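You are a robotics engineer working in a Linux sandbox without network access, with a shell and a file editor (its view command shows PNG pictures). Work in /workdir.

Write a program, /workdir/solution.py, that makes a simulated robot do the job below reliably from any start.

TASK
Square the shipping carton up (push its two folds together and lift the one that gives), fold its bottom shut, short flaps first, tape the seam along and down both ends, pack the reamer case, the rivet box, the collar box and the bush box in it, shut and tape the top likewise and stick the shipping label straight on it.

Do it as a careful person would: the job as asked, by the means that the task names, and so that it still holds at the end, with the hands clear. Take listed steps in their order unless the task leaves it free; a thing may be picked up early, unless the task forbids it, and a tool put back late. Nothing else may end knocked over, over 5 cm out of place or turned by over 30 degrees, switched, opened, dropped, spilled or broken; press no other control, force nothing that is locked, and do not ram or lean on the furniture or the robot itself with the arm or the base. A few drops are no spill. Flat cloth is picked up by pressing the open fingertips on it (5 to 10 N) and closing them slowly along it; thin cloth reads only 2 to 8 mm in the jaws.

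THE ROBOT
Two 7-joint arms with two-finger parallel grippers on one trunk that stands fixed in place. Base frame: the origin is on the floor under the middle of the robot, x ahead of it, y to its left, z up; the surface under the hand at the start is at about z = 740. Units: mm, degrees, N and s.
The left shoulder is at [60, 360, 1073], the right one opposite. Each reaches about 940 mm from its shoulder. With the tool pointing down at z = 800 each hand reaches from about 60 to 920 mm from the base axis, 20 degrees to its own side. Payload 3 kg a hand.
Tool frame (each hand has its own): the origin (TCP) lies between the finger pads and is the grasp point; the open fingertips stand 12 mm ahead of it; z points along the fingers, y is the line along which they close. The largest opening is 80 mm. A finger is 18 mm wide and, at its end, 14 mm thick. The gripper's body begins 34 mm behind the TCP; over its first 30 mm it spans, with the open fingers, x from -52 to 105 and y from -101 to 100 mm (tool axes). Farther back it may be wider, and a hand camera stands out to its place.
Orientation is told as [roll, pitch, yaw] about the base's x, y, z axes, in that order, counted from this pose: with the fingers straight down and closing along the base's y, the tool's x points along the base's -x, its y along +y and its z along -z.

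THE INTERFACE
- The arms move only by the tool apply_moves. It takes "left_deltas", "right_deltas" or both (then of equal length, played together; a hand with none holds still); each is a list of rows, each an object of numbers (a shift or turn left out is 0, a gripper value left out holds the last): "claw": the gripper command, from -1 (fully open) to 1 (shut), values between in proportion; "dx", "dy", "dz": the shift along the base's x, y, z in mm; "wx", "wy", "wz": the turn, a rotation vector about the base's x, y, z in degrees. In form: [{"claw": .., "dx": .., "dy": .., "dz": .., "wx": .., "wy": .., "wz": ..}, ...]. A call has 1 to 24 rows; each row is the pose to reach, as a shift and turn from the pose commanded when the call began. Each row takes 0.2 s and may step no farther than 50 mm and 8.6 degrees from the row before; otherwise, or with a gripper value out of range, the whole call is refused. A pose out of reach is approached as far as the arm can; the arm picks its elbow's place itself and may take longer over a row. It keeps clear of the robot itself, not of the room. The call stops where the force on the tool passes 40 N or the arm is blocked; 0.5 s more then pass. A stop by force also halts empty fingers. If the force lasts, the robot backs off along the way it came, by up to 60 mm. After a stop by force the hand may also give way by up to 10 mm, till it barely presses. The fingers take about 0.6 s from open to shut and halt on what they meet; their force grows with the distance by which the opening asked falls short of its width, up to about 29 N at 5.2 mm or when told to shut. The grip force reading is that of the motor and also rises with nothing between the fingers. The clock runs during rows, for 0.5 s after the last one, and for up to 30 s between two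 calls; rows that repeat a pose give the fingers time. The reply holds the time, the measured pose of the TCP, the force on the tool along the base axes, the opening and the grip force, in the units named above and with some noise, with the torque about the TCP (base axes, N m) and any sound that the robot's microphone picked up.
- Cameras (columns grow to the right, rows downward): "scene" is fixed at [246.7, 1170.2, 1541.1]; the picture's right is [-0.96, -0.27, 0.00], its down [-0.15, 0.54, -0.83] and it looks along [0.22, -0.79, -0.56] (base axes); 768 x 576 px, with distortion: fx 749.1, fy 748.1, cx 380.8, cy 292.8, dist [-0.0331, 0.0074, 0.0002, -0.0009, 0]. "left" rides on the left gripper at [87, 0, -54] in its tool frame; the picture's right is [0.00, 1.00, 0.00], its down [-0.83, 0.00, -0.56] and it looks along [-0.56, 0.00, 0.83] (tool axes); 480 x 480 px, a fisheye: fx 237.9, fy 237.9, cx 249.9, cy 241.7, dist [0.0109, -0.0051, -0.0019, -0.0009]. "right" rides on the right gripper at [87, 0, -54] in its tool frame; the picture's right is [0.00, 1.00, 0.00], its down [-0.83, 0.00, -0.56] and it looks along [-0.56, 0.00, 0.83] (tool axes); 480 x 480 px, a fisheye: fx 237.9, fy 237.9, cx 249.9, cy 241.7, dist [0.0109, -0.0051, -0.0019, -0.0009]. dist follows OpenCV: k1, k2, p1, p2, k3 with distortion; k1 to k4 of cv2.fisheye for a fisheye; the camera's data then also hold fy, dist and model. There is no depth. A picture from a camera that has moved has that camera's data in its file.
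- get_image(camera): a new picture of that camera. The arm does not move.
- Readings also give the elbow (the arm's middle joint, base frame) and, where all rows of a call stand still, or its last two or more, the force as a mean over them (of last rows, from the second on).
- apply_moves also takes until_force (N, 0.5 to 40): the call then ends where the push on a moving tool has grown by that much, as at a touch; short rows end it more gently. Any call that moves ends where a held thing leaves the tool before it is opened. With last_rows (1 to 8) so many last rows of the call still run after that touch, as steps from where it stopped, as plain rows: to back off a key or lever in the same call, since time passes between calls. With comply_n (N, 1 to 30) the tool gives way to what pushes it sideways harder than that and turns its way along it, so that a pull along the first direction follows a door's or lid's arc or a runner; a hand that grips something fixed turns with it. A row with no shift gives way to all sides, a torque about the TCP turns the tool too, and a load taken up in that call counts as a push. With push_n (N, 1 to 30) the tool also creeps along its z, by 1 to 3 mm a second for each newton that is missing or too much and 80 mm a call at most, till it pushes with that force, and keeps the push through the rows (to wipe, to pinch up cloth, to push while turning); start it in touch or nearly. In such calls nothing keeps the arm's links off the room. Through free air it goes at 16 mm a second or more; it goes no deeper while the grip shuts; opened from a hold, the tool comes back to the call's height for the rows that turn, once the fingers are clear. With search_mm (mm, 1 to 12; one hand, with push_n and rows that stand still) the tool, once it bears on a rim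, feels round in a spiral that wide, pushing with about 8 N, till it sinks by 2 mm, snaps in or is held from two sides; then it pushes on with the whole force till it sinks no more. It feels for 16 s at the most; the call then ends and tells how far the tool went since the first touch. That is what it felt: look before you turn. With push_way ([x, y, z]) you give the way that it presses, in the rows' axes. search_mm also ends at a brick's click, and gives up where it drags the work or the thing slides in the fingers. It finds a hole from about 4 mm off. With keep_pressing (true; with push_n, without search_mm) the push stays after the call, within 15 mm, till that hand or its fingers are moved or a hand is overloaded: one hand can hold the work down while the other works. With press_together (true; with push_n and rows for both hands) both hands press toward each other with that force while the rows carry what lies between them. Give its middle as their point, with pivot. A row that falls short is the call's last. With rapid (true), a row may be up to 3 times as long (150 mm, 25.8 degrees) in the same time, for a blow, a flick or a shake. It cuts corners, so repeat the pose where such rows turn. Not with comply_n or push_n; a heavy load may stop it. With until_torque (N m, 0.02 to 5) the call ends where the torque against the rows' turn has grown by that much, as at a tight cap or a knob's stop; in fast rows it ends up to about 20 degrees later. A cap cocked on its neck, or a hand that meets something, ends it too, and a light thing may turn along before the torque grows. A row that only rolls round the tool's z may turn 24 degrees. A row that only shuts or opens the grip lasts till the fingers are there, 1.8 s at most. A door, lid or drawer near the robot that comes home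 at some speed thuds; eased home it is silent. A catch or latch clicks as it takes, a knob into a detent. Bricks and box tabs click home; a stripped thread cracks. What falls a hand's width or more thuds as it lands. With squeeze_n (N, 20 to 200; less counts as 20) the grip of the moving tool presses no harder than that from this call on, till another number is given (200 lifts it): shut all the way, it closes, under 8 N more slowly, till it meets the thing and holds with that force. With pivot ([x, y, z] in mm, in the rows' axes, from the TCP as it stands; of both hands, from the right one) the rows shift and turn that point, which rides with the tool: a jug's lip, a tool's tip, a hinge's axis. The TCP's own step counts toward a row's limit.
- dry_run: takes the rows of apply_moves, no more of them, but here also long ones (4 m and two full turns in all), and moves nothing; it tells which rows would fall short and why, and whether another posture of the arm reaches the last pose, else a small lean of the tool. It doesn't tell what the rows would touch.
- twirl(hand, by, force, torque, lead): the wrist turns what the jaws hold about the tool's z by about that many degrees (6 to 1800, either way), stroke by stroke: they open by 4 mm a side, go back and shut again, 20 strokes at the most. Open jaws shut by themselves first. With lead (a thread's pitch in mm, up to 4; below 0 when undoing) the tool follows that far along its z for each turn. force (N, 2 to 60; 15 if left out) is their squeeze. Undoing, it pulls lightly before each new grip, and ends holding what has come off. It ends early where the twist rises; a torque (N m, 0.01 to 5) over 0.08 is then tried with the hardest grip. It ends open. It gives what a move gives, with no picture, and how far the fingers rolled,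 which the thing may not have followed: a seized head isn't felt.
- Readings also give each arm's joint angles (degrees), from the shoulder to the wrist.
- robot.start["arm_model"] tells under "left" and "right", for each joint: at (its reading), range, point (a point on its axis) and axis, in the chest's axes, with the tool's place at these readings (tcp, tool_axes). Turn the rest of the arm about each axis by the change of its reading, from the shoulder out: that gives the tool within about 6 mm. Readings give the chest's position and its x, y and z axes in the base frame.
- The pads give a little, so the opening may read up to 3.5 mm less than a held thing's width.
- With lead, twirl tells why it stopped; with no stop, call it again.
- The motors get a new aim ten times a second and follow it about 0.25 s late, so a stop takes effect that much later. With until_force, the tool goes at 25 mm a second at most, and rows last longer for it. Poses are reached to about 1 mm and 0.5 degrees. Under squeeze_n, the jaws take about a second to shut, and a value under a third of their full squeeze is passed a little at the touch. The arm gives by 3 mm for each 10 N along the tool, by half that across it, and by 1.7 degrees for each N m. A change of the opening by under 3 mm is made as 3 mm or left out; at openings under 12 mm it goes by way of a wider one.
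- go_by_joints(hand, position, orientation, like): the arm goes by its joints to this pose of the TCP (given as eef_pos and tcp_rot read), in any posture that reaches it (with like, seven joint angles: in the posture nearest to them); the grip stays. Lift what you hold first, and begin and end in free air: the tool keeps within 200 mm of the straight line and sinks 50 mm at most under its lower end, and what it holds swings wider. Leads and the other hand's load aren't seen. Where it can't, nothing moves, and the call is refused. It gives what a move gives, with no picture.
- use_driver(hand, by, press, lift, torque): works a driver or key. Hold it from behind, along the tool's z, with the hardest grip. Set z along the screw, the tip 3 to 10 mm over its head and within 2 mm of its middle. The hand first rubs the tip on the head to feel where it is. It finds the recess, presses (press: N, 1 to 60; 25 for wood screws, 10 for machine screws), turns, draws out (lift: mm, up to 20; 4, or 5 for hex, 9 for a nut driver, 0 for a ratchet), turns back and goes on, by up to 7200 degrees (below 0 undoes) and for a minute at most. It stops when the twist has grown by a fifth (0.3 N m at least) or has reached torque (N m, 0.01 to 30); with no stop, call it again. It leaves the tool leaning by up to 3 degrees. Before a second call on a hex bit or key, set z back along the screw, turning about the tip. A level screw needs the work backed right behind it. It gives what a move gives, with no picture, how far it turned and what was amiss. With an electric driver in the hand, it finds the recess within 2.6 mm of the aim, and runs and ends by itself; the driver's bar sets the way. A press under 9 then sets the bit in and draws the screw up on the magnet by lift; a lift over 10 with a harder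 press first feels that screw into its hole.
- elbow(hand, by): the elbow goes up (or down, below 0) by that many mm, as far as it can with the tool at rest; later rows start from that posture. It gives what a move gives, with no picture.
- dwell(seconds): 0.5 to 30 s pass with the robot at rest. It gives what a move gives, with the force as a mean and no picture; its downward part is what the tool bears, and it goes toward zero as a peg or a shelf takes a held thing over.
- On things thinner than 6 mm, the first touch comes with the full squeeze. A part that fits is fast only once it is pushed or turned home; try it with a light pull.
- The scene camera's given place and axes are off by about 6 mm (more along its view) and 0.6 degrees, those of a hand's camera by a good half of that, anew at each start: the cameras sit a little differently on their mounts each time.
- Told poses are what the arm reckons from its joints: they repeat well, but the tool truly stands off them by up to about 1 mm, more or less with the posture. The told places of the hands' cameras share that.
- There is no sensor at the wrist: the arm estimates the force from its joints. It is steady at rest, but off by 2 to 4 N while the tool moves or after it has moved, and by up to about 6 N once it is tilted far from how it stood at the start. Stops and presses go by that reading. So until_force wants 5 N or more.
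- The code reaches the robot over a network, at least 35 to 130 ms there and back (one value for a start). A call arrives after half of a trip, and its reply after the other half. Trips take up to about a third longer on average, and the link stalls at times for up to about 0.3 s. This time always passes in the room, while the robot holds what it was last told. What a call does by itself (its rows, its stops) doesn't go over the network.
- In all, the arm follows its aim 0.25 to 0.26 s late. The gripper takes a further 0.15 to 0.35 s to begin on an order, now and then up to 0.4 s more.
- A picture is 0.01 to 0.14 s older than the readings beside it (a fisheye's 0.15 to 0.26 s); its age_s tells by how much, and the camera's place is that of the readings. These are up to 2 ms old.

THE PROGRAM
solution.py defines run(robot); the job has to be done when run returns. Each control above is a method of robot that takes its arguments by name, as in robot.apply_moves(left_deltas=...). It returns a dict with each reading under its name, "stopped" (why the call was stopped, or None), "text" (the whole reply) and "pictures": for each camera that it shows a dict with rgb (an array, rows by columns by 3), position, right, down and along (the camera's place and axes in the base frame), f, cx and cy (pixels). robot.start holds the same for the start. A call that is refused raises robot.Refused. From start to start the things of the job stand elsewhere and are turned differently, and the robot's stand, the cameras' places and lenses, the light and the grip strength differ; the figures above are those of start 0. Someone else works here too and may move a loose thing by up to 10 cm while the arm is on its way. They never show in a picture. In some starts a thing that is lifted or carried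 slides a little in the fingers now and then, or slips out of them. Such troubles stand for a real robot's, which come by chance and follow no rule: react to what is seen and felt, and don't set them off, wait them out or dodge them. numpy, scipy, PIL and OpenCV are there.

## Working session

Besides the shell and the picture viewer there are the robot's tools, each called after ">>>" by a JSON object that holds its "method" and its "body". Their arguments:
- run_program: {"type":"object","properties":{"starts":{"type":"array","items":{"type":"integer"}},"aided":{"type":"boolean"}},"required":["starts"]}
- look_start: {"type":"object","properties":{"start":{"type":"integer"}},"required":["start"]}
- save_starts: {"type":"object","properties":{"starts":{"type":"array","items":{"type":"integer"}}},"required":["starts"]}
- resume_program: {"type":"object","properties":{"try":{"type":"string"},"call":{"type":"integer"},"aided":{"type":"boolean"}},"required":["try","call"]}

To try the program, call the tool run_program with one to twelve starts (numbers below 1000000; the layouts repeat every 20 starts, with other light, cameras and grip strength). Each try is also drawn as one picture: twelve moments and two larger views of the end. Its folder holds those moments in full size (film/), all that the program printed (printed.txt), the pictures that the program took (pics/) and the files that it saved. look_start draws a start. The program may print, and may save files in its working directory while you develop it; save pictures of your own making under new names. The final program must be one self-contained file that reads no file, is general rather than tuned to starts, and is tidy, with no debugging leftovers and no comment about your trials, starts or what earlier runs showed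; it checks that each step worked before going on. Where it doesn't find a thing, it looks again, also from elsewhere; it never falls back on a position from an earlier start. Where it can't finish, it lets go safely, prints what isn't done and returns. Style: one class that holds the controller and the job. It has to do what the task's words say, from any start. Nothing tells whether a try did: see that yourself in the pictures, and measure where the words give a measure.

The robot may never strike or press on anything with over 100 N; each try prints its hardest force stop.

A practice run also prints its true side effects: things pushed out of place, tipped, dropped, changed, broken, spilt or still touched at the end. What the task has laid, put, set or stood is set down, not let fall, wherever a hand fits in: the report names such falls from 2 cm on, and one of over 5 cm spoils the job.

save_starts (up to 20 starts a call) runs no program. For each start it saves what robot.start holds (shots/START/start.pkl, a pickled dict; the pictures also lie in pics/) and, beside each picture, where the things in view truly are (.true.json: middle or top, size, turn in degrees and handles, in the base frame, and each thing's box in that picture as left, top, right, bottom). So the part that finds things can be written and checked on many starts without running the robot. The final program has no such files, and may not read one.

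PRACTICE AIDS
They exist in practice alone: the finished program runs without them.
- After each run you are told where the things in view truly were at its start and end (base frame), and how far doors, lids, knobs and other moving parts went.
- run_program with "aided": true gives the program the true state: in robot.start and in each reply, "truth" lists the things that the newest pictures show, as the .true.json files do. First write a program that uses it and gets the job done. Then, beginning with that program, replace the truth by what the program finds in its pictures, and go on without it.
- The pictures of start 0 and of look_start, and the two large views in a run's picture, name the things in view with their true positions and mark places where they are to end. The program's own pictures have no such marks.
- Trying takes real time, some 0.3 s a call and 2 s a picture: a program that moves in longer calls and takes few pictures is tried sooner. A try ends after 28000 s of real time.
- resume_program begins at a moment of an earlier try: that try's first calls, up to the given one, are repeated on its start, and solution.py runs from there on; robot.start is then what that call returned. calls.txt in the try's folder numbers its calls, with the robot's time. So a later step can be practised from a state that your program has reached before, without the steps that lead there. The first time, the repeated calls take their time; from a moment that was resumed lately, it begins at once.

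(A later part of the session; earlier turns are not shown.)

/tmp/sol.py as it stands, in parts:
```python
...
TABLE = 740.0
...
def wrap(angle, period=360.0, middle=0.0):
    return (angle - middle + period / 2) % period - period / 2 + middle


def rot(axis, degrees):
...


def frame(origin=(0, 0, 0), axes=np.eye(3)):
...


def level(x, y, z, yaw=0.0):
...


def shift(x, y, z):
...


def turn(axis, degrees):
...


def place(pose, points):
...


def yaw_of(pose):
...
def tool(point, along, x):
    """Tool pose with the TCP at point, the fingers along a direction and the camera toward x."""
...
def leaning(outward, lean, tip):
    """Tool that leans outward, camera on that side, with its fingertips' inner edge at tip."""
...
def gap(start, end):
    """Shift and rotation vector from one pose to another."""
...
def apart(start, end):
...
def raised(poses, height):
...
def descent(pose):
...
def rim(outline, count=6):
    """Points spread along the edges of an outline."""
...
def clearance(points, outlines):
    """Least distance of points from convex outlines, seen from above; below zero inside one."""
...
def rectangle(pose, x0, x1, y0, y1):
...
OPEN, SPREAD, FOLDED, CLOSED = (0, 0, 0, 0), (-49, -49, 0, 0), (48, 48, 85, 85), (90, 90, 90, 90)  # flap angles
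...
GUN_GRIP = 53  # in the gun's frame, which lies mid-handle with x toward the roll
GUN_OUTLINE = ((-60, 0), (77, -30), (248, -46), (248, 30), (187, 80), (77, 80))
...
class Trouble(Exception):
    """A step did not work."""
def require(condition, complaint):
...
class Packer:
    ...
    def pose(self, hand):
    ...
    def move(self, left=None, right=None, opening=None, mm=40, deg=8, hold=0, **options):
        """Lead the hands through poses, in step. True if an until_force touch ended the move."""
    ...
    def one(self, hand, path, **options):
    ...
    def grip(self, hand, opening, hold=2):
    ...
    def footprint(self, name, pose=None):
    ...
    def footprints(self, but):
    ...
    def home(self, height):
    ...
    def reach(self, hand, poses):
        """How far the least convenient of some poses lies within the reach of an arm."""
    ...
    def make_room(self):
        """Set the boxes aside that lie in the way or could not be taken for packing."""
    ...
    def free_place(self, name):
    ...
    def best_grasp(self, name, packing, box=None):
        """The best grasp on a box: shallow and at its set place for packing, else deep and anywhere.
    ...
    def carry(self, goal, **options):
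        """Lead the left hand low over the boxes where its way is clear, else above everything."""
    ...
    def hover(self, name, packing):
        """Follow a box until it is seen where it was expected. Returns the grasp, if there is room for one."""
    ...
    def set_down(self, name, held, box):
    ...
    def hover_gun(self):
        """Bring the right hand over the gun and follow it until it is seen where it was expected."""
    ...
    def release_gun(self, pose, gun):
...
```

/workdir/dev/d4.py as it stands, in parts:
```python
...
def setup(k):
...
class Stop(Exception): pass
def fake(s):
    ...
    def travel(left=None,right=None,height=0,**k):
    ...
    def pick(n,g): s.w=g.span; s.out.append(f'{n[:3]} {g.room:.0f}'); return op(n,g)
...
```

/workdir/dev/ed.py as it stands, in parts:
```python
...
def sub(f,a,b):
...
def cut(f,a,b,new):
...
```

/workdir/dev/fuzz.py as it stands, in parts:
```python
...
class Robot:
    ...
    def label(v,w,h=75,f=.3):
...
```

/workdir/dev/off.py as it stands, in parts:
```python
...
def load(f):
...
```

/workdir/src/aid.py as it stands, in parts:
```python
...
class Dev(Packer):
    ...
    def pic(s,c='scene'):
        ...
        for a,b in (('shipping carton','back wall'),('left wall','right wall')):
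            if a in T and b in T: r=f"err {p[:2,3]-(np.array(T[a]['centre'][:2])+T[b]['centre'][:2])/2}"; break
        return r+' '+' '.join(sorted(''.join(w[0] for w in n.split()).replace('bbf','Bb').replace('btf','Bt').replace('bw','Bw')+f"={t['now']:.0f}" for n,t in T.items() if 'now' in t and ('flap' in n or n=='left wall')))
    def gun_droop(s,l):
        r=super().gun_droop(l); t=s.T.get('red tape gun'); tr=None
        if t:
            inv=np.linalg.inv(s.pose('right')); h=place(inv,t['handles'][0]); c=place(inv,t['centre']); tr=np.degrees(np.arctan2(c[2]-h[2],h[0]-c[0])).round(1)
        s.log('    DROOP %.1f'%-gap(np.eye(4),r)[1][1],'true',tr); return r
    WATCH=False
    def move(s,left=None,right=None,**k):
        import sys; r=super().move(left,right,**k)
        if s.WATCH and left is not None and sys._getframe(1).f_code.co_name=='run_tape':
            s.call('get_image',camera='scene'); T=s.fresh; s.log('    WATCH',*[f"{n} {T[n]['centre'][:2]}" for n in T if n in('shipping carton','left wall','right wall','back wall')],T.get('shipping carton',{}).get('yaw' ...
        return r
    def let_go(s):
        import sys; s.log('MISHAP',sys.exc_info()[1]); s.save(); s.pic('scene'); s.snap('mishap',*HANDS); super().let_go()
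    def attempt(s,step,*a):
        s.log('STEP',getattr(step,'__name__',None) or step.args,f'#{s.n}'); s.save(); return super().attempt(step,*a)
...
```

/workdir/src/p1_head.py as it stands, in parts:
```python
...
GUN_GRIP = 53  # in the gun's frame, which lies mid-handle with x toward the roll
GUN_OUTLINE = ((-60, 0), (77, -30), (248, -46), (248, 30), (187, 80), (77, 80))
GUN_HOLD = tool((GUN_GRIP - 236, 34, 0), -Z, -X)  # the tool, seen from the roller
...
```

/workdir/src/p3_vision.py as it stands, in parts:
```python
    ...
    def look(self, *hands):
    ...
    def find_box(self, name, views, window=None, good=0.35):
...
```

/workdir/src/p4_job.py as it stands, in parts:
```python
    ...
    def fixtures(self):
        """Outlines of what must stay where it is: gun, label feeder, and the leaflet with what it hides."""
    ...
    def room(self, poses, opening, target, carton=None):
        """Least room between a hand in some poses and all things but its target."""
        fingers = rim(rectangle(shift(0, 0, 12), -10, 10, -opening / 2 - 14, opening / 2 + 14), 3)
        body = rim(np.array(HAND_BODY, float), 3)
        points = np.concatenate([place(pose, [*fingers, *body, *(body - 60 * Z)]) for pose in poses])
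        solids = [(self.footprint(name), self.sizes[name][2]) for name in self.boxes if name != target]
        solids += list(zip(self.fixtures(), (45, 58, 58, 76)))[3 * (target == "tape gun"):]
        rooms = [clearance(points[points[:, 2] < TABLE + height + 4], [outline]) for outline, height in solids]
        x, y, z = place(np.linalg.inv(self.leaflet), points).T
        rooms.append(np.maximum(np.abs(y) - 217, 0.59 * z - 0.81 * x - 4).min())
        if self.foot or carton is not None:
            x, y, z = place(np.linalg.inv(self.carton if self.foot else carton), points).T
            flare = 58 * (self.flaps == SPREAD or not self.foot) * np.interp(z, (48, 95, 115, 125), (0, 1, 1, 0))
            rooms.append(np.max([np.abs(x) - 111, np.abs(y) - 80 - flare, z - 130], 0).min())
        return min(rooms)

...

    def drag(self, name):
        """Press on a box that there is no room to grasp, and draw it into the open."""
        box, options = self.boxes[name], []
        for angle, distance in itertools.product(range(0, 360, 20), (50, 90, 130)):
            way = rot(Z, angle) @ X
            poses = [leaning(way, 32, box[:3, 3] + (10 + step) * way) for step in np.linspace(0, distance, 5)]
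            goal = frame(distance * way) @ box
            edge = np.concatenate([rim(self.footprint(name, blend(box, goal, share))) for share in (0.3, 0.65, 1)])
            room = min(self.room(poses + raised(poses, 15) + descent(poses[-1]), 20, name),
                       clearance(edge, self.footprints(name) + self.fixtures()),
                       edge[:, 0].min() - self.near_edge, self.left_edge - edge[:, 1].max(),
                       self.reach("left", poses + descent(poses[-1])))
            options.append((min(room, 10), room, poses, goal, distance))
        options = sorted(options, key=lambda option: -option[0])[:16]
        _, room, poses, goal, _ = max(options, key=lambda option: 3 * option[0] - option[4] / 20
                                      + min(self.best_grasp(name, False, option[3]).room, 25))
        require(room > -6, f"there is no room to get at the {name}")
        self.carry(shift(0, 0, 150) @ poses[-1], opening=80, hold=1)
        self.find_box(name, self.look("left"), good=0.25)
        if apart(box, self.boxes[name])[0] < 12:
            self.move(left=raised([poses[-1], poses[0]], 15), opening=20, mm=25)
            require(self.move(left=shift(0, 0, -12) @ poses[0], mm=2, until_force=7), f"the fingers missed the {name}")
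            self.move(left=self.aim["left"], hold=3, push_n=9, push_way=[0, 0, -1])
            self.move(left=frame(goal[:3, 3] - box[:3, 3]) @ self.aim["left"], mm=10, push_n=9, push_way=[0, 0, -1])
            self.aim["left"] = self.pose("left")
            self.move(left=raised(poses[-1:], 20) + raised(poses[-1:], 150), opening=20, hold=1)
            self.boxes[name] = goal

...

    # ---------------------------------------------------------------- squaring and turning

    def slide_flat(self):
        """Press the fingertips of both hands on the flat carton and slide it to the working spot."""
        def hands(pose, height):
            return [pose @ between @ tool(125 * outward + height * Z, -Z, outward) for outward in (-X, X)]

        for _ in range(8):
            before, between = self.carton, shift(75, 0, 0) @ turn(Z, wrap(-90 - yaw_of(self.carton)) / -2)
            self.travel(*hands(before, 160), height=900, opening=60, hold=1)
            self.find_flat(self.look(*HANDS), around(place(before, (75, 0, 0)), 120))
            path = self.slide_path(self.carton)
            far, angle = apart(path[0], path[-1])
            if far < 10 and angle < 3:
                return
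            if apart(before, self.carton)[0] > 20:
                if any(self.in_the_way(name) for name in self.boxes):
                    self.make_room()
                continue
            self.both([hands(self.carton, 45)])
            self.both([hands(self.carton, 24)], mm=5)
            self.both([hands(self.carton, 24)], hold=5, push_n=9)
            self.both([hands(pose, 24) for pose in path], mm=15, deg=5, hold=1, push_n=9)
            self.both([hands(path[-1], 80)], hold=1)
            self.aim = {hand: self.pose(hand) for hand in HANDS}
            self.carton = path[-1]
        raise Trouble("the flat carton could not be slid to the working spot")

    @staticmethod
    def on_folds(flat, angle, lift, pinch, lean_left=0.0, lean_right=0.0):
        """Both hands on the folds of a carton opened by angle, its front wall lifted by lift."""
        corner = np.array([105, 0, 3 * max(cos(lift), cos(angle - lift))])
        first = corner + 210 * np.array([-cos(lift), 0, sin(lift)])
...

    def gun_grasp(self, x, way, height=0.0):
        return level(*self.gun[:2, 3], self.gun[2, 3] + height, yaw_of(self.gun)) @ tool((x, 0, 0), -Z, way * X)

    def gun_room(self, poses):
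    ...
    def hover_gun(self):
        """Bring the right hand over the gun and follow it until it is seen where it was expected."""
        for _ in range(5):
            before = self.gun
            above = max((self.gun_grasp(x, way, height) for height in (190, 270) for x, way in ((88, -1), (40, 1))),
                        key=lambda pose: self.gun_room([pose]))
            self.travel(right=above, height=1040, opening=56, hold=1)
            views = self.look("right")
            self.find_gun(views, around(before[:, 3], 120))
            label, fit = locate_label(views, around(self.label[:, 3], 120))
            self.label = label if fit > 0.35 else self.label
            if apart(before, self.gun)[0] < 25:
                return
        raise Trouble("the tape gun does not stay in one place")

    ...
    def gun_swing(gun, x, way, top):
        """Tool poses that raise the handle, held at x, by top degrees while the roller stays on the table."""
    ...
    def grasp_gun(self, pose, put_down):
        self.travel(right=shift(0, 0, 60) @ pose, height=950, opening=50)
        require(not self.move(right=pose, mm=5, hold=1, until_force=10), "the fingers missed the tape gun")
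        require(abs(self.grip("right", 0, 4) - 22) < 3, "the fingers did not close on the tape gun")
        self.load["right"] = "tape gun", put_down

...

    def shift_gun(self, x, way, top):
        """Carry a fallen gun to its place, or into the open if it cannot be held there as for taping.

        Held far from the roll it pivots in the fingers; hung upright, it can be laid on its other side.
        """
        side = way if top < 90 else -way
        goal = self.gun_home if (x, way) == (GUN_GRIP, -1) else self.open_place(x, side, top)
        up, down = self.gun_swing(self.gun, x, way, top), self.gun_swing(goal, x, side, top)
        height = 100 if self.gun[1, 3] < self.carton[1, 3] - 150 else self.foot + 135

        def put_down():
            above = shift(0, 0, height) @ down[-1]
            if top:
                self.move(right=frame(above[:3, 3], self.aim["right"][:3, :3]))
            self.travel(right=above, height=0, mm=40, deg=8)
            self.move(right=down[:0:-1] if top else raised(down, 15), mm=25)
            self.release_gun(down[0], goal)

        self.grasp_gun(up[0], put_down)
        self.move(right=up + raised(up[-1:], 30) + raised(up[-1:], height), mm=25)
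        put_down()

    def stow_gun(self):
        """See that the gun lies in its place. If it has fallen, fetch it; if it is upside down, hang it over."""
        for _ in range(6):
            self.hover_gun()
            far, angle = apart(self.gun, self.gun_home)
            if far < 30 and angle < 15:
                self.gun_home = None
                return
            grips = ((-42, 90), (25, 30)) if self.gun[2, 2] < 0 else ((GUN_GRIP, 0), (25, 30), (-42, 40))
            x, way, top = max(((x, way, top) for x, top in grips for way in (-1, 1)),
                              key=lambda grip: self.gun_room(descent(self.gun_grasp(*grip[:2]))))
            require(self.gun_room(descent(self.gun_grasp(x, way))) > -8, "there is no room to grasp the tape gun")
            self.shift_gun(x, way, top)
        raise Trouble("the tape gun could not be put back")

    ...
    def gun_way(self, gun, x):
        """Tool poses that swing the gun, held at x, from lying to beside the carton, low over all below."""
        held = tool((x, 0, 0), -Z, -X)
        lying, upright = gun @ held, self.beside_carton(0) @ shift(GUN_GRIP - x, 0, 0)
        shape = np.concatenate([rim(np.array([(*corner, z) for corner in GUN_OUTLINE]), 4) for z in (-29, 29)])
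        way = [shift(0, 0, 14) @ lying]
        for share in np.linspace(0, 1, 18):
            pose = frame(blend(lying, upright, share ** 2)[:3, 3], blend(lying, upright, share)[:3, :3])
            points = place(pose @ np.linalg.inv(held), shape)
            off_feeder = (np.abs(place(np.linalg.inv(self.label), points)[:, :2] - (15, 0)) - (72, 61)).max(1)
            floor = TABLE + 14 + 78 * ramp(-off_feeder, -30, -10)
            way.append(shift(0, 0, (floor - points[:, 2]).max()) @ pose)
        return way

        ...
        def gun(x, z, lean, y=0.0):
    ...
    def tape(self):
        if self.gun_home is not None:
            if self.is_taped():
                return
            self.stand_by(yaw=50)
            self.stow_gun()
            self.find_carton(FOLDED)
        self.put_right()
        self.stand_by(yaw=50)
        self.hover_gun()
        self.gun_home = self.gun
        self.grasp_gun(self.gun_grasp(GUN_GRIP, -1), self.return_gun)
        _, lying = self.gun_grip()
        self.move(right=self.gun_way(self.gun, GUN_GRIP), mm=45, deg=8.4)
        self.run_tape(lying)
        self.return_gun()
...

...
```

```bash
cd /workdir; cp -r src src_058; cat dev/ed.py dev/st.py; cat > dev/e60.py <<'E'
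from ed import *
sub(P,"turn(Z, wrap(-90 - yaw_of(self.carton)) / -2)","turn(Z, wrap(-90 - yaw_of(self.carton)) / 2)")
sub(P,"""        solids += list(zip(self.fixtures(), (45, 58, 58, 76)))[3 * (target == "tape gun"):]
""","""        solids += list(zip(self.fixtures(), (45, 58, 58, 76)))[3 * (target == "tape gun"):]
        solids.append((rectangle(self.label, -58, 0, -39, 39), 76))
""")
sub(P,"""        require(abs(self.grip("right", 0, 4) - 22) < 3, "the fingers did not close on the tape gun")
""","""        require(19 < self.grip("right", 0, 4) < 25 + 25 * math.hypot(*pose[:2, 2]),
                "the fingers did not close on the tape gun")
""")
sub(P,"def shift_gun(self, x, way, top):","def shift_gun(self, x, way, top, lean):")
sub(P,"""        self.grasp_gun(up[0], put_down)
        self.move(right=up + raised(up[-1:], 30) + raised(up[-1:], height), mm=25)
""","""        self.grasp_gun(up[0] @ turn(X, lean), put_down)
        self.move(right=up[1:] + raised(up[-1:], 30) + raised(up[-1:], height), mm=25)
""")
cut(P,"            grips = ((-42, 90), (25, 30))","""        raise Trouble("the tape gun could not be put back")""","""            room, grip = self.best_gun_grip(self.gun)
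            require(room > -8, "there is no room to grasp the tape gun")
            self.shift_gun(*grip)
""")
sub(P,"    def stow_gun(self):",'''    def best_gun_grip(self, gun):
        """The room round the best grip on a fallen gun, and that grip."""
        places = ((-42, 90), (25, 30)) if gun[2, 2] < 0 else ((GUN_GRIP, 0), (25, 30), (-42, 40))
        options = []
        for rank, way, lean in itertools.product(range(len(places)), (-1, 1), (0, -8, 8, -16, 16)):
            x, top = places[rank]
            room = self.gun_room(descent(self.gun_swing(gun, x, way, 0)[0] @ turn(X, lean)))
            options.append((min(room, 6) - rank - abs(lean) / 8, room, (x, way, top, lean)))
        return max(options, key=lambda option: option[0])[1:]

    def stow_gun(self):''')
E
cd dev; python3 e60.py; sed -n '/def stow_gun/,/def beside_carton/p' ../src/p4_job.py
```

```text
import os
os.chdir('/workdir/src')
def sub(f,a,b):
    s=open(f).read(); assert s.count(a)==1,(f,a,s.count(a)); open(f,'w').write(s.replace(a,b))
def cut(f,a,b,new):
    s=open(f).read(); i=s.index(a); j=s.index(b,i) if b else len(s); open(f,'w').write(s[:i]+new+s[j:])
H,S,M,V,P,A='p1_head.py','p1_see.py','p2_motion.py','p3_vision.py','p4_job.py','aid.py'
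# usage: st.py RUN N 'body'  -> src/r.py
import sys,glob,pickle,base64
f=[f for f in sorted(glob.glob(f'/workdir/runs/{sys.argv[1]}/state_*.pkl')) if int(f[-8:-4])<=int(sys.argv[2])][-1]; print(f)
open('/workdir/src/r.py','w').write(f"STATE={base64.b64encode(open(f,'rb').read())!r}\n@dev\ndef run(s):\n    s.restore(); s.n={sys.argv[2]}\n    {sys.argv[3]}\n")
import os; os.system('/workdir/src/mk r.py')
    def stow_gun(self):
        """See that the gun lies in its place. If it has fallen, fetch it; if it is upside down, hang it over."""
        for _ in range(6):
            self.hover_gun()
            far, angle = apart(self.gun, self.gun_home)
            if far < 30 and angle < 15:
                self.gun_home = None
                return
            room, grip = self.best_gun_grip(self.gun)
            require(room > -8, "there is no room to grasp the tape gun")
            self.shift_gun(*grip)
        raise Trouble("the tape gun could not be put back")

    def beside_carton(self, height, hold=GUN_HOLD):
```

```bash
cd /workdir/dev; sed -n 1,40p d4.py; sed -n 1,12p off.py; ls /workdir/runs/058_start23/state*; sed -n 128,134p /workdir/runs/058_start23/calls.txt | cut -c1-120
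```

```text
from off import *
D=pickle.load(open('scenes.pkl','rb'))
class R:
    start={h+k:v for h in HANDS for k,v in (('_eef_pos',[400,0,1000]),('_tcp_rot',[0,0,0]))}
def setup(k):
    import copy; s=Packer(R); s.__dict__.update(copy.deepcopy(D[k])); s.choose_spot(); return s
class Stop(Exception): pass
def fake(s):
    s.aim['left']=s.aside('left'); s.H=[]
    def travel(left=None,right=None,height=0,**k):
        if left is not None: s.aim['left']=left; s.H.append(round(height))
    def move(left=None,right=None,**k):
        if left is not None: s.aim['left']=left if isinstance(left,np.ndarray) else left[-1]
        return k.get('until_force')==7
    s.travel,s.move=travel,move; s.look=lambda *a:[]; s.find_box=lambda *a,**k:None; s.stand_by=lambda *a,**k:None
    s.opening=lambda h:s.w
    op=s.pick
    def pick(n,g): s.w=g.span; s.out.append(f'{n[:3]} {g.room:.0f}'); return op(n,g)
    s.pick=pick; s.grip=lambda *a:s.w; s.out=[]
    od=s.drag
    def drag(n): b=s.boxes[n]; od(n); s.out.append(f'DRAG {n[:3]} {b[:2,3].round()}->{s.boxes[n][:2,3].round()}')
    s.drag=drag
if __name__=='__main__':
  for k in range(20):
    s=setup(k); t=time.time(); fake(s)
    try: s.make_room()
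    except Trouble as e: s.out.append(str(e))
    print(k,s.out,'| pack room',[round(s.best_grasp(n,True).room) for n in s.boxes],[h for h in s.H if h>900 and h!=1060],f'{time.time()-t:.1f}s')
import sys,glob,json,pickle,time,os,numpy as np
sys.path.insert(0,'/workdir/dev')
import lay
from PIL import Image
np.set_printoptions(precision=2,suppress=True,linewidth=200)
src=''.join(open(f).read() for f in sorted(glob.glob('/workdir/src/p[1-4]*.py')))
exec(compile(src,'sol','exec'))
def picture(path):
    c=json.load(open(path.replace('.png','.json'))); c['rgb']=np.array(Image.open(path).convert('RGB')); return c
def survey_views(k,mount=None):
    out=[]; wood={}
    for i,f in enumerate(lay.pics(k)):
/workdir/runs/058_start23/state_0000.pkl
/workdir/runs/058_start23/state_0009.pkl
/workdir/runs/058_start23/state_0075.pkl
/workdir/runs/058_start23/state_0087.pkl
/workdir/runs/058_start23/state_0097.pkl
/workdir/runs/058_start23/state_0104.pkl
/workdir/runs/058_start23/state_0121.pkl
/workdir/runs/058_start23/state_0130.pkl
/workdir/runs/058_start23/state_0159.pkl
/workdir/runs/058_start23/state_0183.pkl
/workdir/runs/058_start23/state_0207.pkl
/workdir/runs/058_start23/state_0231.pkl
/workdir/runs/058_start23/state_0255.pkl
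128 295.2 s apply_moves
129 295.3 s get_image
130 300.4 s apply_moves
131 300.6 s get_image
132 300.7 s get_image
133 300.9 s get_image
134 302.0 s dwell
```

```bash
cd /workdir/dev; cat > g6.py <<'E'
from d4 import *
rng=np.random.default_rng(0)
tot=[]
for k in range(20):
    s=setup(k); fake(s); s.make_room(); s.foot=126; s.carton=s.home(126); s.flaps=FOLDED; s.gun_home=s.gun; out=[]
    while len(out)<12:
        yaw=rng.uniform(-180,180); flip=rng.random()<.5
        com=np.array([s.spot[0]+rng.normal(0,50),s.spot[1]-200+rng.normal(0,60)])
        g=level(*com,TABLE+(21 if flip else 29),yaw)@turn(X,180*flip)@shift(-110,-15,0)
        s.gun=g; F=s.fixtures()
        pts=np.concatenate([rim(f) for f in F[:3]])
        if clearance(pts,[F[3],rectangle(s.carton,-108,108,-78,78),rectangle(s.leaflet,0,100,-215,215)])<0 or com[0]<s.near_edge+30: continue
        room,grip=s.best_gun_grip(g); out.append((round(room),grip[0],grip[3],int(flip),round(yaw)))
    tot+=out; print(k,[o for o in out if o[0]<0],flush=True)
r=np.array([o[0] for o in tot]); print((r<0).mean(),(r<-8).mean(),np.mean([o[2]!=0 for o in tot]))
E
time python3 g6.py
```

```text
Traceback (most recent call last):
  File "/workdir/dev/g6.py", line 5, in <module>
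    s=setup(k); fake(s); s.make_room(); s.foot=126; s.carton=s.home(126); s.flaps=FOLDED; s.gun_home=s.gun; out=[]
                         ~~~~~~~~~~~^^
  File "sol", line 899, in make_room
  File "sol", line 1026, in set_aside
  File "sol", line 965, in hover
  File "sol", line 789, in check_neighbours
  File "sol", line 777, in sight_box
  File "sol", line 359, in locate_box
  File "sol", line 359, in <genexpr>
  File "sol", line 243, in chart
AttributeError: 'float' object has no attribute 'astype'

real	0m1.207s
user	0m1.157s
sys	0m0.103s
```

```bash
cd /workdir/dev; python3 st.py 058_start23 182 "s.stow_gun(); s.pic('scene')"
```

```text
/workdir/runs/058_start23/state_0159.pkl
```

```bash
cd /workdir/dev; sed -i 's/s.stand_by=lambda \*a,\*\*k:None$/s.stand_by=s.check_neighbours=lambda *a,**k:None/' d4.py; time python3 g6.py; sed -n 180,184p /workdir/runs/058_start23/calls.txt
```

```text
0 []
1 [(-9, -42, -16, 0, -38)]
2 [(-2, 25, 8, 1, 149), (-36, 25, -16, 1, -153)]
3 [(-16, 25, -16, 1, 89), (-22, -42, 0, 0, 173)]
4 [(-16, 53, -16, 0, -151), (-3, 53, -16, 0, -22), (-14, 53, -16, 0, -41), (-8, 25, 16, 1, 92)]
5 [(-12, 25, -16, 1, -153), (-4, -42, 0, 1, 0), (-42, 25, -16, 1, -30)]
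6 [(-18, 53, -16, 0, -45), (-23, -42, -16, 0, -73)]
7 [(-11, 25, 16, 1, -46), (-6, 25, -16, 1, -162)]
8 [(-14, 25, 16, 1, 36), (-1, -42, -16, 0, -176)]
9 [(-13, 25, -16, 1, -148), (-8, 25, -16, 1, -153)]
10 [(-26, -42, -16, 1, -130), (-7, -42, -16, 0, -160), (-25, -42, -16, 1, -141)]
11 [(-8, 25, 16, 1, -176), (-41, 25, -16, 1, -133)]
12 [(-5, -42, -16, 1, -21), (-8, -42, -16, 1, -20), (-28, 25, -16, 1, -126), (-49, 53, 16, 0, -161), (-31, -42, -16, 0, -150)]
13 [(-3, 25, -16, 1, -140)]
14 [(-31, 53, 16, 0, -166), (-14, -42, 16, 1, -169)]
15 [(-1, 53, -16, 0, -162), (-14, -42, -16, 1, -54), (-3, 25, 16, 1, -57), (-25, 25, -16, 1, -54)]
16 [(-12, 53, -16, 0, -152)]
17 [(-1, 25, -16, 1, -28), (-36, 25, -16, 1, -27)]
18 [(-9, 53, -16, 0, -156)]
19 [(-17, 25, -16, 1, -149)]
0.175 0.1125 0.2708333333333333
180 373.2 s get_image
181 378.1 s apply_moves
182 380.7 s apply_moves
183 380.8 s get_image
184 381.5 s get_image
real	1m2.871s
user	1m2.762s
sys	0m0.095s
```

>>> {"method": "resume_program", "body": {"try": "058_start23", "call": 181, "aided": true}}

```text
start 23: the program ran to its end; ended at 389 s after 7 calls; force stops 0; side effects: none; picture: runs/059_start23/film.png
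truly, at the start (base frame, mm): shipping carton middle [402.0, 20.0, 742.0], turned -90.0 degrees; reamer case middle [592.0, 120.0, 752.0], turned 67.0 degrees; shipping carton inside top [357.0, 20.0, 818.0], turned -90.0 degrees; rivet box middle [389.0, 286.0, 758.0], turned -100.0 degrees; collar box middle [243.0, 345.0, 758.0], turned -82.0 degrees; bush box middle [592.0, 274.0, 757.0], turned 96.0 degrees; shipping label middle [627.0, -335.0, 815.0], turned -90.0 degrees; shipping carton back top flap middle [491.0, -130.0, 751.0], turned to 0.0 degrees (shut 90.0, open 0.0); shipping carton back wall middle [402.0, -130.0, 751.0], turned to 178.0 degrees (shut 90.0, open 0.0); shipping carton front top flap middle [491.0, 20.0, 742.0], turned to 0.0 degrees (shut 90.0, open 0.0); shipping carton left top flap middle [487.0, 50.0, 748.0], turned to 0.0 degrees (shut 90.0, open 0.0); shipping carton back bottom flap middle [313.0, -130.0, 751.0], turned to 0.0 degrees (shut 90.0, open 0.0); shipping carton left wall middle [402.0, 50.0, 748.0], turned to 2.0 degrees (shut 90.0, open 0.0); label feeder middle [653.0, -335.0, 777.0], turned -90.0 degrees; leaflet middle [781.0, 15.0, 873.0], turned -90.0 degrees; shipping carton front bottom flap middle [313.0, 20.0, 742.0], turned to 0.0 degrees (shut 90.0, open 0.0)
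truly, at the end (base frame, mm): shipping carton middle [520.0, 136.0, 866.0], turned -180.0 degrees; reamer case middle [444.0, 461.0, 752.0], turned -180.0 degrees; shipping carton inside top [520.0, 60.0, 911.0], turned -180.0 degrees; rivet box middle [389.0, 286.0, 758.0], turned -100.0 degrees; collar box middle [697.0, 465.0, 758.0], turned 180.0 degrees; bush box middle [578.0, 461.0, 757.0], turned 180.0 degrees; shipping label middle [627.0, -335.0, 815.0], turned -90.0 degrees; label feeder middle [653.0, -335.0, 777.0], turned -90.0 degrees; red tape gun middle [514.0, -205.0, 767.0], turned -162.0 degrees; shipping carton back top flap middle [515.0, -17.0, 778.0], turned to 0.0 degrees (shut 90.0, open 0.0); shipping carton back wall middle [515.0, -17.0, 866.0], turned to 92.2 degrees (shut 90.0, open 0.0); leaflet middle [781.0, 15.0, 873.0], turned -90.0 degrees; shipping carton left top flap middle [624.0, 60.0, 782.0], turned to 0.0 degrees (shut 90.0, open 0.0); shipping carton left bottom flap middle [586.0, 61.0, 914.0], turned to 88.6 degrees (shut 90.0, open 0.0); shipping carton back bottom flap middle [515.0, 12.0, 942.0], turned to 50.3 degrees (shut 90.0, open 0.0); shipping carton front bottom flap middle [520.0, 106.0, 941.0], turned to 51.8 degrees (shut 90.0, open 0.0)
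truly, parts that move: shipping carton back top flap turns from 90 (shut) to 0 (open) degrees: 0 at the start, -0.1 to 1.1 on the way, 0 at the end; shipping carton back wall turns from 90 (shut) to 0 (open) degrees: 178 at the start, 45.2 to 178 on the way, 92.2 at the end; shipping carton front top flap turns from 90 (shut) to 0 (open) degrees: 0 at the start, 0 to 3.9 on the way, 1.9 at the end; shipping carton left top flap turns from 90 (shut) to 0 (open) degrees: 0 at the start, 0 to 0 on the way, 0 at the end; shipping carton back bottom flap turns from 90 (shut) to 0 (open) degrees: 0 at the start, -89.9 to 90 on the way, 50.3 at the end; shipping carton left wall turns from 90 (shut) to 0 (open) degrees: 2 at the start, 2 to 134.8 on the way, 87.8 at the end; shipping carton front bottom flap turns from 90 (shut) to 0 (open) degrees: 0 at the start, -90 to 90 on the way, 51.8 at the end; shipping carton left bottom flap turns from 90 (shut) to 0 (open) degrees: 0 at the start, 0 to 102.5 on the way, 88.6 at the end
```

```bash
cd /workdir; ./lg 059_start23 260; cd dev; cat > g7.py <<'E'
from d4 import *
s=Packer(R); s.__dict__.update(pickle.load(open('/workdir/runs/058_start23/state_0183.pkl','rb')))
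print(s.gun[:3,3],yaw_of(s.gun),s.label[:3,3],s.leaflet[:3,3],yaw_of(s.leaflet))
for x in (-42,25,53):
  for way in (-1,1):
    print(x,way,[(round(s.room(descent(p),50,'tape gun')),round(s.reach('right',descent(p)))) for lean in (-24,-16,-8,0,8,16,24) for p in [s.gun_swing(s.gun,x,way,0)[0]@turn(X,lean)]])
E
python3 g7.py
```

```text
#183 t=380.7 hover_gun R [568 -204 951] [0 0 17] F[0 1 0] o56 
 SEEN red tape gun [605.8 -194. 761. ] -163.3 fit [0.7] err [-3.2 -1. ] -1.3 tilt 176
#185 t=385.4 grasp_gun R [646 -182 822] [-16 0 17] F[-2 2 1] o50 
#186 t=388.8 grasp_gun R [646 -182 763] [-16 0 17] F[-1 0 1] o50 stopped in row 13 (right hand): the force on the tool changed by as much as was asked; the commanded pose now lies on the row's line, as far along as the tool got
TROUBLE the fingers missed the tape gun 
#187 PIC scene Bb=50.3 Bt=0.0 Bw=92.2 carton [520.0, 136.0, 866.0] yaw -180.0 tilt 90 lbf=88.6 ltf=0.0 lw=87.8
#188 PIC left Bb=50.3 Bt=0.0 Bw=92.2 carton [520.0, 136.0, 866.0] yaw -180.0 tilt 90 fbf=51.8 lbf=88.6 ltf=0.0
#189 PIC right Bb=50.3 Bt=0.0 Bw=92.2 carton [520.0, 136.0, 866.0] yaw -180.0 tilt 90 fbf=51.8 lbf=88.6 ltf=0.0
[ 606.3  -193.53  761.  ] -163.32 [ 630.   -334.92  815.  ] [689.04  17.18 740.  ] 0.0
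-42 -1 [(-9, -27), (-9, -27), (-11, -27), (-14, -27), (-17, -27), (-20, -27), (-38, -27)]
-42 1 [(-38, 97), (-15, 97), (-13, 97), (-10, 97), (-4, 97), (22, 97), (26, 97)]
25 -1 [(33, -27), (27, -27), (-16, -27), (-22, -27), (-23, -27), (-24, -27), (-44, -27)]
25 1 [(-44, 97), (-24, 97), (-23, 97), (-22, 97), (-16, 97), (25, 97), (33, 97)]
53 -1 [(35, -27), (23, -27), (-7, -27), (-8, -27), (-12, -27), (-13, -27), (-27, -27)]
53 1 [(-27, 97), (-13, 97), (-12, 97), (-8, 97), (-7, 97), (17, 97), (35, 97)]
```

```bash
cd /workdir/dev; cat > e61.py <<'E'
from ed import *
sub(P,"""    def gun_grasp(self, x, way, height=0.0):
        return level(*self.gun[:2, 3], self.gun[2, 3] + height, yaw_of(self.gun)) @ tool((x, 0, 0), -Z, way * X)
""","""    @staticmethod
    def gun_grasp(gun, x, way, height=0.0, lean=0.0):
        return level(*gun[:3, 3], yaw_of(gun)) @ tool((x, 0, height + abs(lean) / 4), -Z, way * X) @ turn(X, lean)
""")
sub(P,"self.gun_grasp(x, way, height) for height in (190, 270) for x, way in ((88, -1), (40, 1))),","self.gun_grasp(before, *grip, height) for height in (190, 270) for grip in ((88, -1), (40, 1))),")
sub(P,"self.grasp_gun(up[0] @ turn(X, lean), put_down)","self.grasp_gun(self.gun_grasp(self.gun, x, way, lean=lean), put_down)")
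sub(P,"descent(self.gun_swing(gun, x, way, 0)[0] @ turn(X, lean))","descent(self.gun_grasp(gun, x, way, lean=lean))")
sub(P,"self.gun_grasp(GUN_GRIP, -1)","self.gun_grasp(self.gun, GUN_GRIP, -1)")
sub(P,"""        require(not self.move(right=pose, mm=5, hold=1, until_force=10), "the fingers missed the tape gun")
""","""        self.move(right=pose, mm=5, hold=1, until_force=10)
        require(self.aim["right"][2, 3] < pose[2, 3] + 6, "the fingers missed the tape gun")
""")
sub(A,"    WATCH=False\n","""    def release_gun(s,*a):
        s.pic('scene'); super().release_gun(*a)
    WATCH=False
""")
E
python3 e61.py; python3 st.py 058_start23 181 "s.stow_gun(); s.pic('scene')"
```

```text
/workdir/runs/058_start23/state_0159.pkl
```

>>> {"method": "resume_program", "body": {"try": "058_start23", "call": 181, "aided": true}}

```text
start 23: the program ran to its end; ended at 426 s after 22 calls; force stops 0; side effects: none; picture: runs/060_start23/film.png
truly, at the start (base frame, mm): shipping carton middle [402.0, 20.0, 742.0], turned -90.0 degrees; reamer case middle [592.0, 120.0, 752.0], turned 67.0 degrees; shipping carton inside top [357.0, 20.0, 818.0], turned -90.0 degrees; rivet box middle [389.0, 286.0, 758.0], turned -100.0 degrees; collar box middle [243.0, 345.0, 758.0], turned -82.0 degrees; bush box middle [592.0, 274.0, 757.0], turned 96.0 degrees; shipping label middle [627.0, -335.0, 815.0], turned -90.0 degrees; shipping carton back top flap middle [491.0, -130.0, 751.0], turned to 0.0 degrees (shut 90.0, open 0.0); shipping carton back wall middle [402.0, -130.0, 751.0], turned to 178.0 degrees (shut 90.0, open 0.0); shipping carton front top flap middle [491.0, 20.0, 742.0], turned to 0.0 degrees (shut 90.0, open 0.0); shipping carton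 left top flap middle [487.0, 50.0, 748.0], turned to 0.0 degrees (shut 90.0, open 0.0); shipping carton back bottom flap middle [313.0, -130.0, 751.0], turned to 0.0 degrees (shut 90.0, open 0.0); shipping carton left wall middle [402.0, 50.0, 748.0], turned to 2.0 degrees (shut 90.0, open 0.0); label feeder middle [653.0, -335.0, 777.0], turned -90.0 degrees; leaflet middle [781.0, 15.0, 873.0], turned -90.0 degrees; shipping carton front bottom flap middle [313.0, 20.0, 742.0], turned to 0.0 degrees (shut 90.0, open 0.0)
truly, at the end (base frame, mm): shipping carton middle [520.0, 136.0, 866.0], turned -180.0 degrees; reamer case middle [444.0, 461.0, 752.0], turned -180.0 degrees; shipping carton inside top [520.0, 60.0, 911.0], turned -180.0 degrees; rivet box middle [389.0, 286.0, 758.0], turned -100.0 degrees; collar box middle [697.0, 465.0, 758.0], turned 180.0 degrees; bush box middle [578.0, 461.0, 757.0], turned 180.0 degrees; shipping label middle [627.0, -335.0, 815.0], turned -90.0 degrees; red tape gun middle [459.0, -327.0, 769.0], turned 88.0 degrees; label feeder middle [653.0, -335.0, 777.0], turned -90.0 degrees; shipping carton front bottom flap middle [520.0, 106.0, 941.0], turned to 51.8 degrees (shut 90.0, open 0.0); shipping carton back wall middle [515.0, -17.0, 866.0], turned to 92.2 degrees (shut 90.0, open 0.0); shipping carton back top flap middle [515.0, -17.0, 778.0], turned to 0.0 degrees (shut 90.0, open 0.0); shipping carton right bottom flap middle [449.0, 58.0, 914.0], turned to 88.6 degrees (shut 90.0, open 0.0); shipping carton left bottom flap middle [586.0, 61.0, 914.0], turned to 88.6 degrees (shut 90.0, open 0.0); shipping carton back bottom flap middle [515.0, 12.0, 942.0], turned to 50.3 degrees (shut 90.0, open 0.0); shipping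 carton front top flap middle [520.0, 135.0, 778.0], turned to 1.9 degrees (shut 90.0, open 0.0)
truly, parts that move: shipping carton back top flap turns from 90 (shut) to 0 (open) degrees: 0 at the start, 0 to 0 on the way, 0 at the end; shipping carton back wall turns from 90 (shut) to 0 (open) degrees: 178 at the start, 92.2 to 178 on the way, 92.2 at the end; shipping carton front top flap turns from 90 (shut) to 0 (open) degrees: 0 at the start, 0 to 1.9 on the way, 1.9 at the end; shipping carton left top flap turns from 90 (shut) to 0 (open) degrees: 0 at the start, 0 to 0 on the way, 0 at the end; shipping carton back bottom flap turns from 90 (shut) to 0 (open) degrees: 0 at the start, 0 to 50.3 on the way, 50.3 at the end; shipping carton left wall turns from 90 (shut) to 0 (open) degrees: 2 at the start, 2 to 2 on the way, 2 at the end; shipping carton front bottom flap turns from 90 (shut) to 0 (open) degrees: 0 at the start, 0 to 51.8 on the way, 51.8 at the end; shipping carton right bottom flap turns from 90 (shut) to 0 (open) degrees: 88.6 at the start, 88.6 to 88.6 on the way, 88.6 at the end
```

```bash
cd /workdir; ./lg 060_start23 260
```

```text
#182 t=380.7 hover_gun R [568 -204 951] [0 0 17] F[0 1 0] o56 
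 SEEN red tape gun [605.8 -193.8 761. ] -163.3 fit [0.7] err [-3.2 -0.8] -1.3 tilt 176
#184 t=385.3 grasp_gun R [646 -181 826] [-16 0 17] F[-2 1 2] o50 
#185 t=388.6 grasp_gun R [646 -182 765] [-16 0 17] F[-1 1 1] o50 
#186 t=390.6 grasp_gun R [646 -180 767] [-16 0 17] F[-1 1 5] o22g36 
#187 t=396.1 shift_gun R [380 -261 1122] [0 29 17] F[0 -1 -4] o22g35 
#188 t=397.5 put_down R [450 -163 1130] [0 30 17] F[0 0 -5] o22g35 
#189 t=401.0 put_down R [451 -164 1129] [0 -30 90] F[2 -1 -3] o22g35 
#190 t=405.7 put_down R [450 -438 821] [0 -4 90] F[0 -1 1] o22g34 
#191 PIC scene Bb=50.3 Bt=0.0 carton [520.0, 136.0, 866.0] yaw -180.0 tilt 90 fbf=51.8 ftf=1.9 lbf=88.6 rbf=88.6 rw=87.8
#192 t=409.3 release_gun R [450 -442 770] [0 -1 90] F[0 0 1] o22g35 
#193 t=411.5 release_gun R [450 -442 770] [-1 0 90] F[0 0 2] o56 
#194 t=413.0 release_gun R [450 -442 919] [0 0 90] F[0 1 0] o56 
#195 t=415.6 hover_gun R [450 -312 959] [0 0 90] F[0 0 1] o56 
 SEEN red tape gun [455.4 -401.7 769. ] 91.7 fit [0.74] err [1.4 -0.7] 0.7 tilt 0
#197 t=418.6 grasp_gun R [454 -349 829] [0 0 92] F[-1 1 1] o50 
#198 t=421.8 grasp_gun R [454 -349 769] [0 0 92] F[0 0 1] o50 
#199 t=423.9 grasp_gun R [454 -349 769] [0 0 92] F[-1 1 0] o22g35 
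#200 t=425.6 shift_gun R [454 -348 869] [0 0 92] F[0 0 0] o0g27 stopped in row 5 (right hand): the held thing left the tool; the commanded pose is now the measured one
TROUBLE stopped in row 5 (right hand): the held thing left the tool 
#201 PIC scene Bb=50.3 Bt=0.0 Bw=92.2 carton [520.0, 136.0, 866.0] yaw -180.0 tilt 90 fbf=51.8 ftf=1.9 lbf=88.6 rbf=88.6
#202 PIC left Bb=50.3 Bt=0.0 Bw=92.2 carton [520.0, 136.0, 866.0] yaw -180.0 tilt 90 fbf=51.8 ftf=1.9 lbf=88.6 rbf=88.6
#203 PIC right Bb=50.3 Bt=0.0 Bw=92.2 carton [520.0, 136.0, 866.0] yaw -180.0 tilt 90 fbf=51.8 ftf=1.9 lbf=88.6 rbf=88.6
```

```bash
cd /workdir/dev; cat > e62.py <<'E'
from ed import *
cut(P,"    def drag(self, name):","    # ---------------------------------------------------------------- squaring",'''    def plan_drag(self, hand, name, top, outline, others, grasp_room):
        """Poses of a hand that draws a thing by its top to where grasp_room, given the shift, is larger."""
        options = []
        for angle, distance in itertools.product(range(0, 360, 20), (50, 90, 130)):
            way = rot(Z, angle) @ X
            poses = [leaning(way, 32, top + (10 + step) * way) for step in np.linspace(0, distance, 5)]
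            edge = np.concatenate([rim(outline) + share * distance * way for share in (0.3, 0.65, 1)])
            room = min(10, self.room(poses + raised(poses, 15) + descent(poses[-1]), 20, name),
                       clearance(edge, others), self.reach(hand, poses + descent(poses[-1])),
                       edge[:, 0].min() - self.near_edge, self.left_edge - edge[:, 1].max())
            options.append((room, distance, frame(distance * way), poses))
        room, _, step, poses = max(sorted(options, key=lambda option: -option[0])[:16],
                                   key=lambda option: 3 * option[0] - option[1] / 20 + min(grasp_room(option[2]), 25))
        require(room > -8, f"there is no room to get at the {name}")
        return step, poses

    def drag(self, hand, name, poses, push):
        self.one(hand, raised([poses[-1], poses[0]], 15), opening=20, mm=25)
        require(self.one(hand, shift(0, 0, -12) @ poses[0], mm=2, until_force=7), f"the fingers missed the {name}")
        self.one(hand, self.aim[hand], hold=3, push_n=push, push_way=[0, 0, -1])
        self.one(hand, frame(gap(poses[0], poses[-1])[0]) @ self.aim[hand], mm=10, push_n=push, push_way=[0, 0, -1])
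        self.aim[hand] = self.pose(hand)
        self.one(hand, raised(poses[-1:], 20) + raised(poses[-1:], 150), opening=20, hold=1)

    def set_aside(self, name):
        """Carry a box to a free place or, if there is no room to grasp it, draw it into the open."""
        grasp, box = self.hover(name, False), self.boxes[name]
        if grasp:
            goal = self.free_place(name)
            self.set_down(name, self.pick(name, grasp), goal)
            self.find_box(name, self.look("left"))
            return
        step, poses = self.plan_drag("left", name, box[:3, 3], self.footprint(name), self.footprints(name) + self.fixtures(),
                                     lambda step: self.best_grasp(name, False, step @ box).room)
        self.carry(shift(0, 0, 150) @ poses[-1], opening=80, hold=1)
        self.find_box(name, self.look("left"), good=0.25)
        if apart(box, self.boxes[name])[0] < 12:
            self.drag("left", name, poses, 9)
            self.boxes[name] = step @ box

''')
sub(P,"""            require(room > -8, "there is no room to grasp the tape gun")
            self.shift_gun(*grip)
""","""            if room > 0 or count > 3 and room > -10:
                self.shift_gun(*grip)
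            else:
                self.drag_gun()
""")
sub(P,"""        for _ in range(6):
            self.hover_gun()""","""        for count in range(8):
            self.hover_gun()""")
sub(P,"    def stow_gun(self):",'''    def drag_gun(self):
        top = np.append(place(self.gun, (125, 15, 0))[:2], TABLE + 58)
        others = [self.fixtures()[3], rectangle(self.leaflet, 0, 200, -215, 215), rectangle(self.carton, -108, 108, -78, 78)]
        step, poses = self.plan_drag("right", "tape gun", top, place(self.gun, GUN_OUTLINE), others,
                                     lambda step: self.best_gun_grip(step @ self.gun)[0])
        self.travel(right=shift(0, 0, 100) @ poses[-1], height=1040, opening=20)
        self.drag("right", "tape gun", poses, 20)
        self.gun = step @ self.gun

    def stow_gun(self):''')
sub(H,"GUN_OUTLINE = ((-60, 0), (77, -30), (248, -46), (248, 30), (187, 80), (77, 80))","GUN_OUTLINE = np.array([(-60, 0, 0), (77, -30, 0), (248, -46, 0), (248, 30, 0), (187, 80, 0), (77, 80, 0)])")
sub(P,"np.concatenate([rim(np.array([(*corner, z) for corner in GUN_OUTLINE]), 4) for z in (-29, 29)])","np.concatenate([rim(GUN_OUTLINE + height * Z, 4) for height in (-29, 29)])")
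E
python3 e62.py; python3 st.py 058_start23 181 "s.hover_gun(); s.drag_gun(); s.hover_gun(); s.pic('scene')"
cat > g6.py <<'E'
from d4 import *
rng=np.random.default_rng(0)
tot=[]
for k in range(20):
    s=setup(k); fake(s); s.make_room(); s.foot=126; s.carton=s.home(126); s.flaps=FOLDED; s.gun_home=s.gun; out=[]; s.drag=lambda *a:None
    while len(out)<12:
        yaw=rng.uniform(-180,180); flip=rng.random()<.5
        com=np.array([s.spot[0]+rng.normal(0,50),s.spot[1]-200+rng.normal(0,60)])
        g=level(*com,TABLE+(21 if flip else 29),yaw)@turn(X,180*flip)@shift(-110,-15,0)
        s.gun=g; F=s.fixtures()
        pts=np.concatenate([rim(f) for f in F[:3]])
        if clearance(pts,[F[3],rectangle(s.carton,-108,108,-78,78),rectangle(s.leaflet,0,100,-215,215)])<0 or com[0]<s.near_edge+30: continue
        r=[]
        for _ in range(4):
            r.append(round(s.best_gun_grip(s.gun)[0]))
            if r[-1]>0: break
            t=time.time()
            try: s.drag_gun()
            except Trouble: r.append('X'); break
        out.append(r)
    tot+=out; print(k,[o for o in out if len(o)>1],flush=True)
E
sed -i '/od=s.drag/d; s/    def drag(n): .*/    def drag(h,n,p,f): s.out.append(f"DRAG {n[:3]} {p[0][:2,3].round()}->{p[-1][:2,3].round()}")/' d4.py
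```

```text
/workdir/runs/058_start23/state_0159.pkl
```

>>> {"method": "resume_program", "body": {"try": "058_start23", "call": 181, "aided": true}}

```text
start 23: the program ran to its end; ended at 400 s after 11 calls; force stops 0; side effects: none; picture: runs/061_start23/film.png
truly, at the start (base frame, mm): shipping carton middle [402.0, 20.0, 742.0], turned -90.0 degrees; reamer case middle [592.0, 120.0, 752.0], turned 67.0 degrees; shipping carton inside top [357.0, 20.0, 818.0], turned -90.0 degrees; rivet box middle [389.0, 286.0, 758.0], turned -100.0 degrees; collar box middle [243.0, 345.0, 758.0], turned -82.0 degrees; bush box middle [592.0, 274.0, 757.0], turned 96.0 degrees; shipping label middle [627.0, -335.0, 815.0], turned -90.0 degrees; shipping carton back top flap middle [491.0, -130.0, 751.0], turned to 0.0 degrees (shut 90.0, open 0.0); shipping carton back wall middle [402.0, -130.0, 751.0], turned to 178.0 degrees (shut 90.0, open 0.0); shipping carton front top flap middle [491.0, 20.0, 742.0], turned to 0.0 degrees (shut 90.0, open 0.0); shipping carton left top flap middle [487.0, 50.0, 748.0], turned to 0.0 degrees (shut 90.0, open 0.0); shipping carton back bottom flap middle [313.0, -130.0, 751.0], turned to 0.0 degrees (shut 90.0, open 0.0); shipping carton left wall middle [402.0, 50.0, 748.0], turned to 2.0 degrees (shut 90.0, open 0.0); label feeder middle [653.0, -335.0, 777.0], turned -90.0 degrees; leaflet middle [781.0, 15.0, 873.0], turned -90.0 degrees; shipping carton front bottom flap middle [313.0, 20.0, 742.0], turned to 0.0 degrees (shut 90.0, open 0.0)
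truly, at the end (base frame, mm): shipping carton middle [520.0, 136.0, 866.0], turned -180.0 degrees; reamer case middle [444.0, 461.0, 752.0], turned -180.0 degrees; shipping carton inside top [520.0, 60.0, 911.0], turned -180.0 degrees; rivet box middle [389.0, 286.0, 758.0], turned -100.0 degrees; collar box middle [697.0, 465.0, 758.0], turned 180.0 degrees; bush box middle [578.0, 461.0, 757.0], turned 180.0 degrees; shipping label middle [627.0, -335.0, 815.0], turned -90.0 degrees; shipping carton back wall middle [515.0, -17.0, 866.0], turned to 92.2 degrees (shut 90.0, open 0.0); shipping carton back bottom flap middle [515.0, 12.0, 942.0], turned to 50.3 degrees (shut 90.0, open 0.0); red tape gun middle [495.0, -162.0, 767.0], turned -162.0 degrees; shipping carton back top flap middle [515.0, -17.0, 778.0], turned to 0.0 degrees (shut 90.0, open 0.0); shipping carton left bottom flap middle [586.0, 61.0, 914.0], turned to 88.6 degrees (shut 90.0, open 0.0); shipping carton right bottom flap middle [449.0, 58.0, 914.0], turned to 88.6 degrees (shut 90.0, open 0.0); label feeder middle [653.0, -335.0, 777.0], turned -90.0 degrees; shipping carton right wall middle [410.0, 59.0, 866.0], turned to 87.8 degrees (shut 90.0, open 0.0); shipping carton front bottom flap middle [520.0, 106.0, 941.0], turned to 51.8 degrees (shut 90.0, open 0.0)
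truly, parts that move: shipping carton back top flap turns from 90 (shut) to 0 (open) degrees: 0 at the start, 0 to 0 on the way, 0 at the end; shipping carton back wall turns from 90 (shut) to 0 (open) degrees: 178 at the start, 92.2 to 178 on the way, 92.2 at the end; shipping carton front top flap turns from 90 (shut) to 0 (open) degrees: 0 at the start, 0 to 1.9 on the way, 1.9 at the end; shipping carton left top flap turns from 90 (shut) to 0 (open) degrees: 0 at the start, 0 to 0 on the way, 0 at the end; shipping carton back bottom flap turns from 90 (shut) to 0 (open) degrees: 0 at the start, 0 to 50.3 on the way, 50.3 at the end; shipping carton left wall turns from 90 (shut) to 0 (open) degrees: 2 at the start, 2 to 2 on the way, 2 at the end; shipping carton front bottom flap turns from 90 (shut) to 0 (open) degrees: 0 at the start, 0 to 51.8 on the way, 51.8 at the end; shipping carton right bottom flap turns from 90 (shut) to 0 (open) degrees: 88.6 at the start, 88.6 to 88.6 on the way, 88.6 at the end
```

```bash
cd /workdir; ./lg 061_start23 260; cd dev; time python3 g6.py
```

```text
#182 t=380.7 hover_gun R [567 -205 952] [0 0 17] F[0 1 0] o56 
 SEEN red tape gun [605.8 -193.8 761. ] -163.3 fit [0.7] err [-3.2 -0.8] -1.3 tilt 176
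#184 t=385.8 drag_gun R [452 -164 914] [0 -32 -60] F[-1 2 1] o20 
#185 t=387.7 drag R [477 -207 828] [0 -32 -60] F[-1 3 1] o20 
#186 t=390.3 drag R [478 -207 814] [0 -32 -60] F[-2 3 2] o20 stopped in row 10 (right hand): the force on the tool changed by as much as was asked; the commanded pose now lies on the row's line, as far along as the tool got
#187 t=391.8 drag R [478 -207 813] [0 -32 -60] F[-6 1 22] o20 
#188 t=393.4 drag R [453 -163 813] [0 -32 -60] F[0 1 16] o20 
#189 t=395.2 drag R [451 -166 957] [0 -32 -60] F[0 3 0] o20 
#190 t=398.9 hover_gun R [542 -163 945] [0 0 17] F[0 0 0] o56 
 SEEN red tape gun [586.3 -149.8 761. ] -163.2 fit [0.69] err [-2.7 -0.8] -1.2 tilt 176
#192 PIC scene Bb=50.3 Bt=0.0 Bw=92.2 carton [520.0, 136.0, 866.0] yaw -180.0 tilt 90 fbf=51.8 lbf=88.6 rbf=88.6 rw=87.8
0 []
1 [[-9, 10]]
2 [[-2, 10], [-36, 10]]
3 [[-10, 10], [-22, 10]]
4 [[-16, 10], [-3, 10], [-14, 10]]
5 [[-12, 10], [-4, 10], [-42, 10]]
6 [[-18, 10], [-23, 7]]
7 [[-11, 10], [-6, 10]]
8 [[-14, 9], [-1, 9]]
9 [[-13, 10], [-8, 10]]
10 [[-25, 10], [-7, 10], [-25, 10]]
11 [[-41, 10]]
12 [[-5, 10], [-8, 10], [-28, 10], [-49, 10], [-31, 10]]
13 [[-3, 10]]
14 [[-31, 10]]
15 [[-1, 10], [-14, 10], [-3, 10], [-25, 10]]
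16 [[-12, 10]]
17 [[-1, 8], [-36, 10]]
18 [[-9, 10]]
19 [[-17, 10]]
real	1m17.652s
user	1m17.151s
sys	0m0.097s
```

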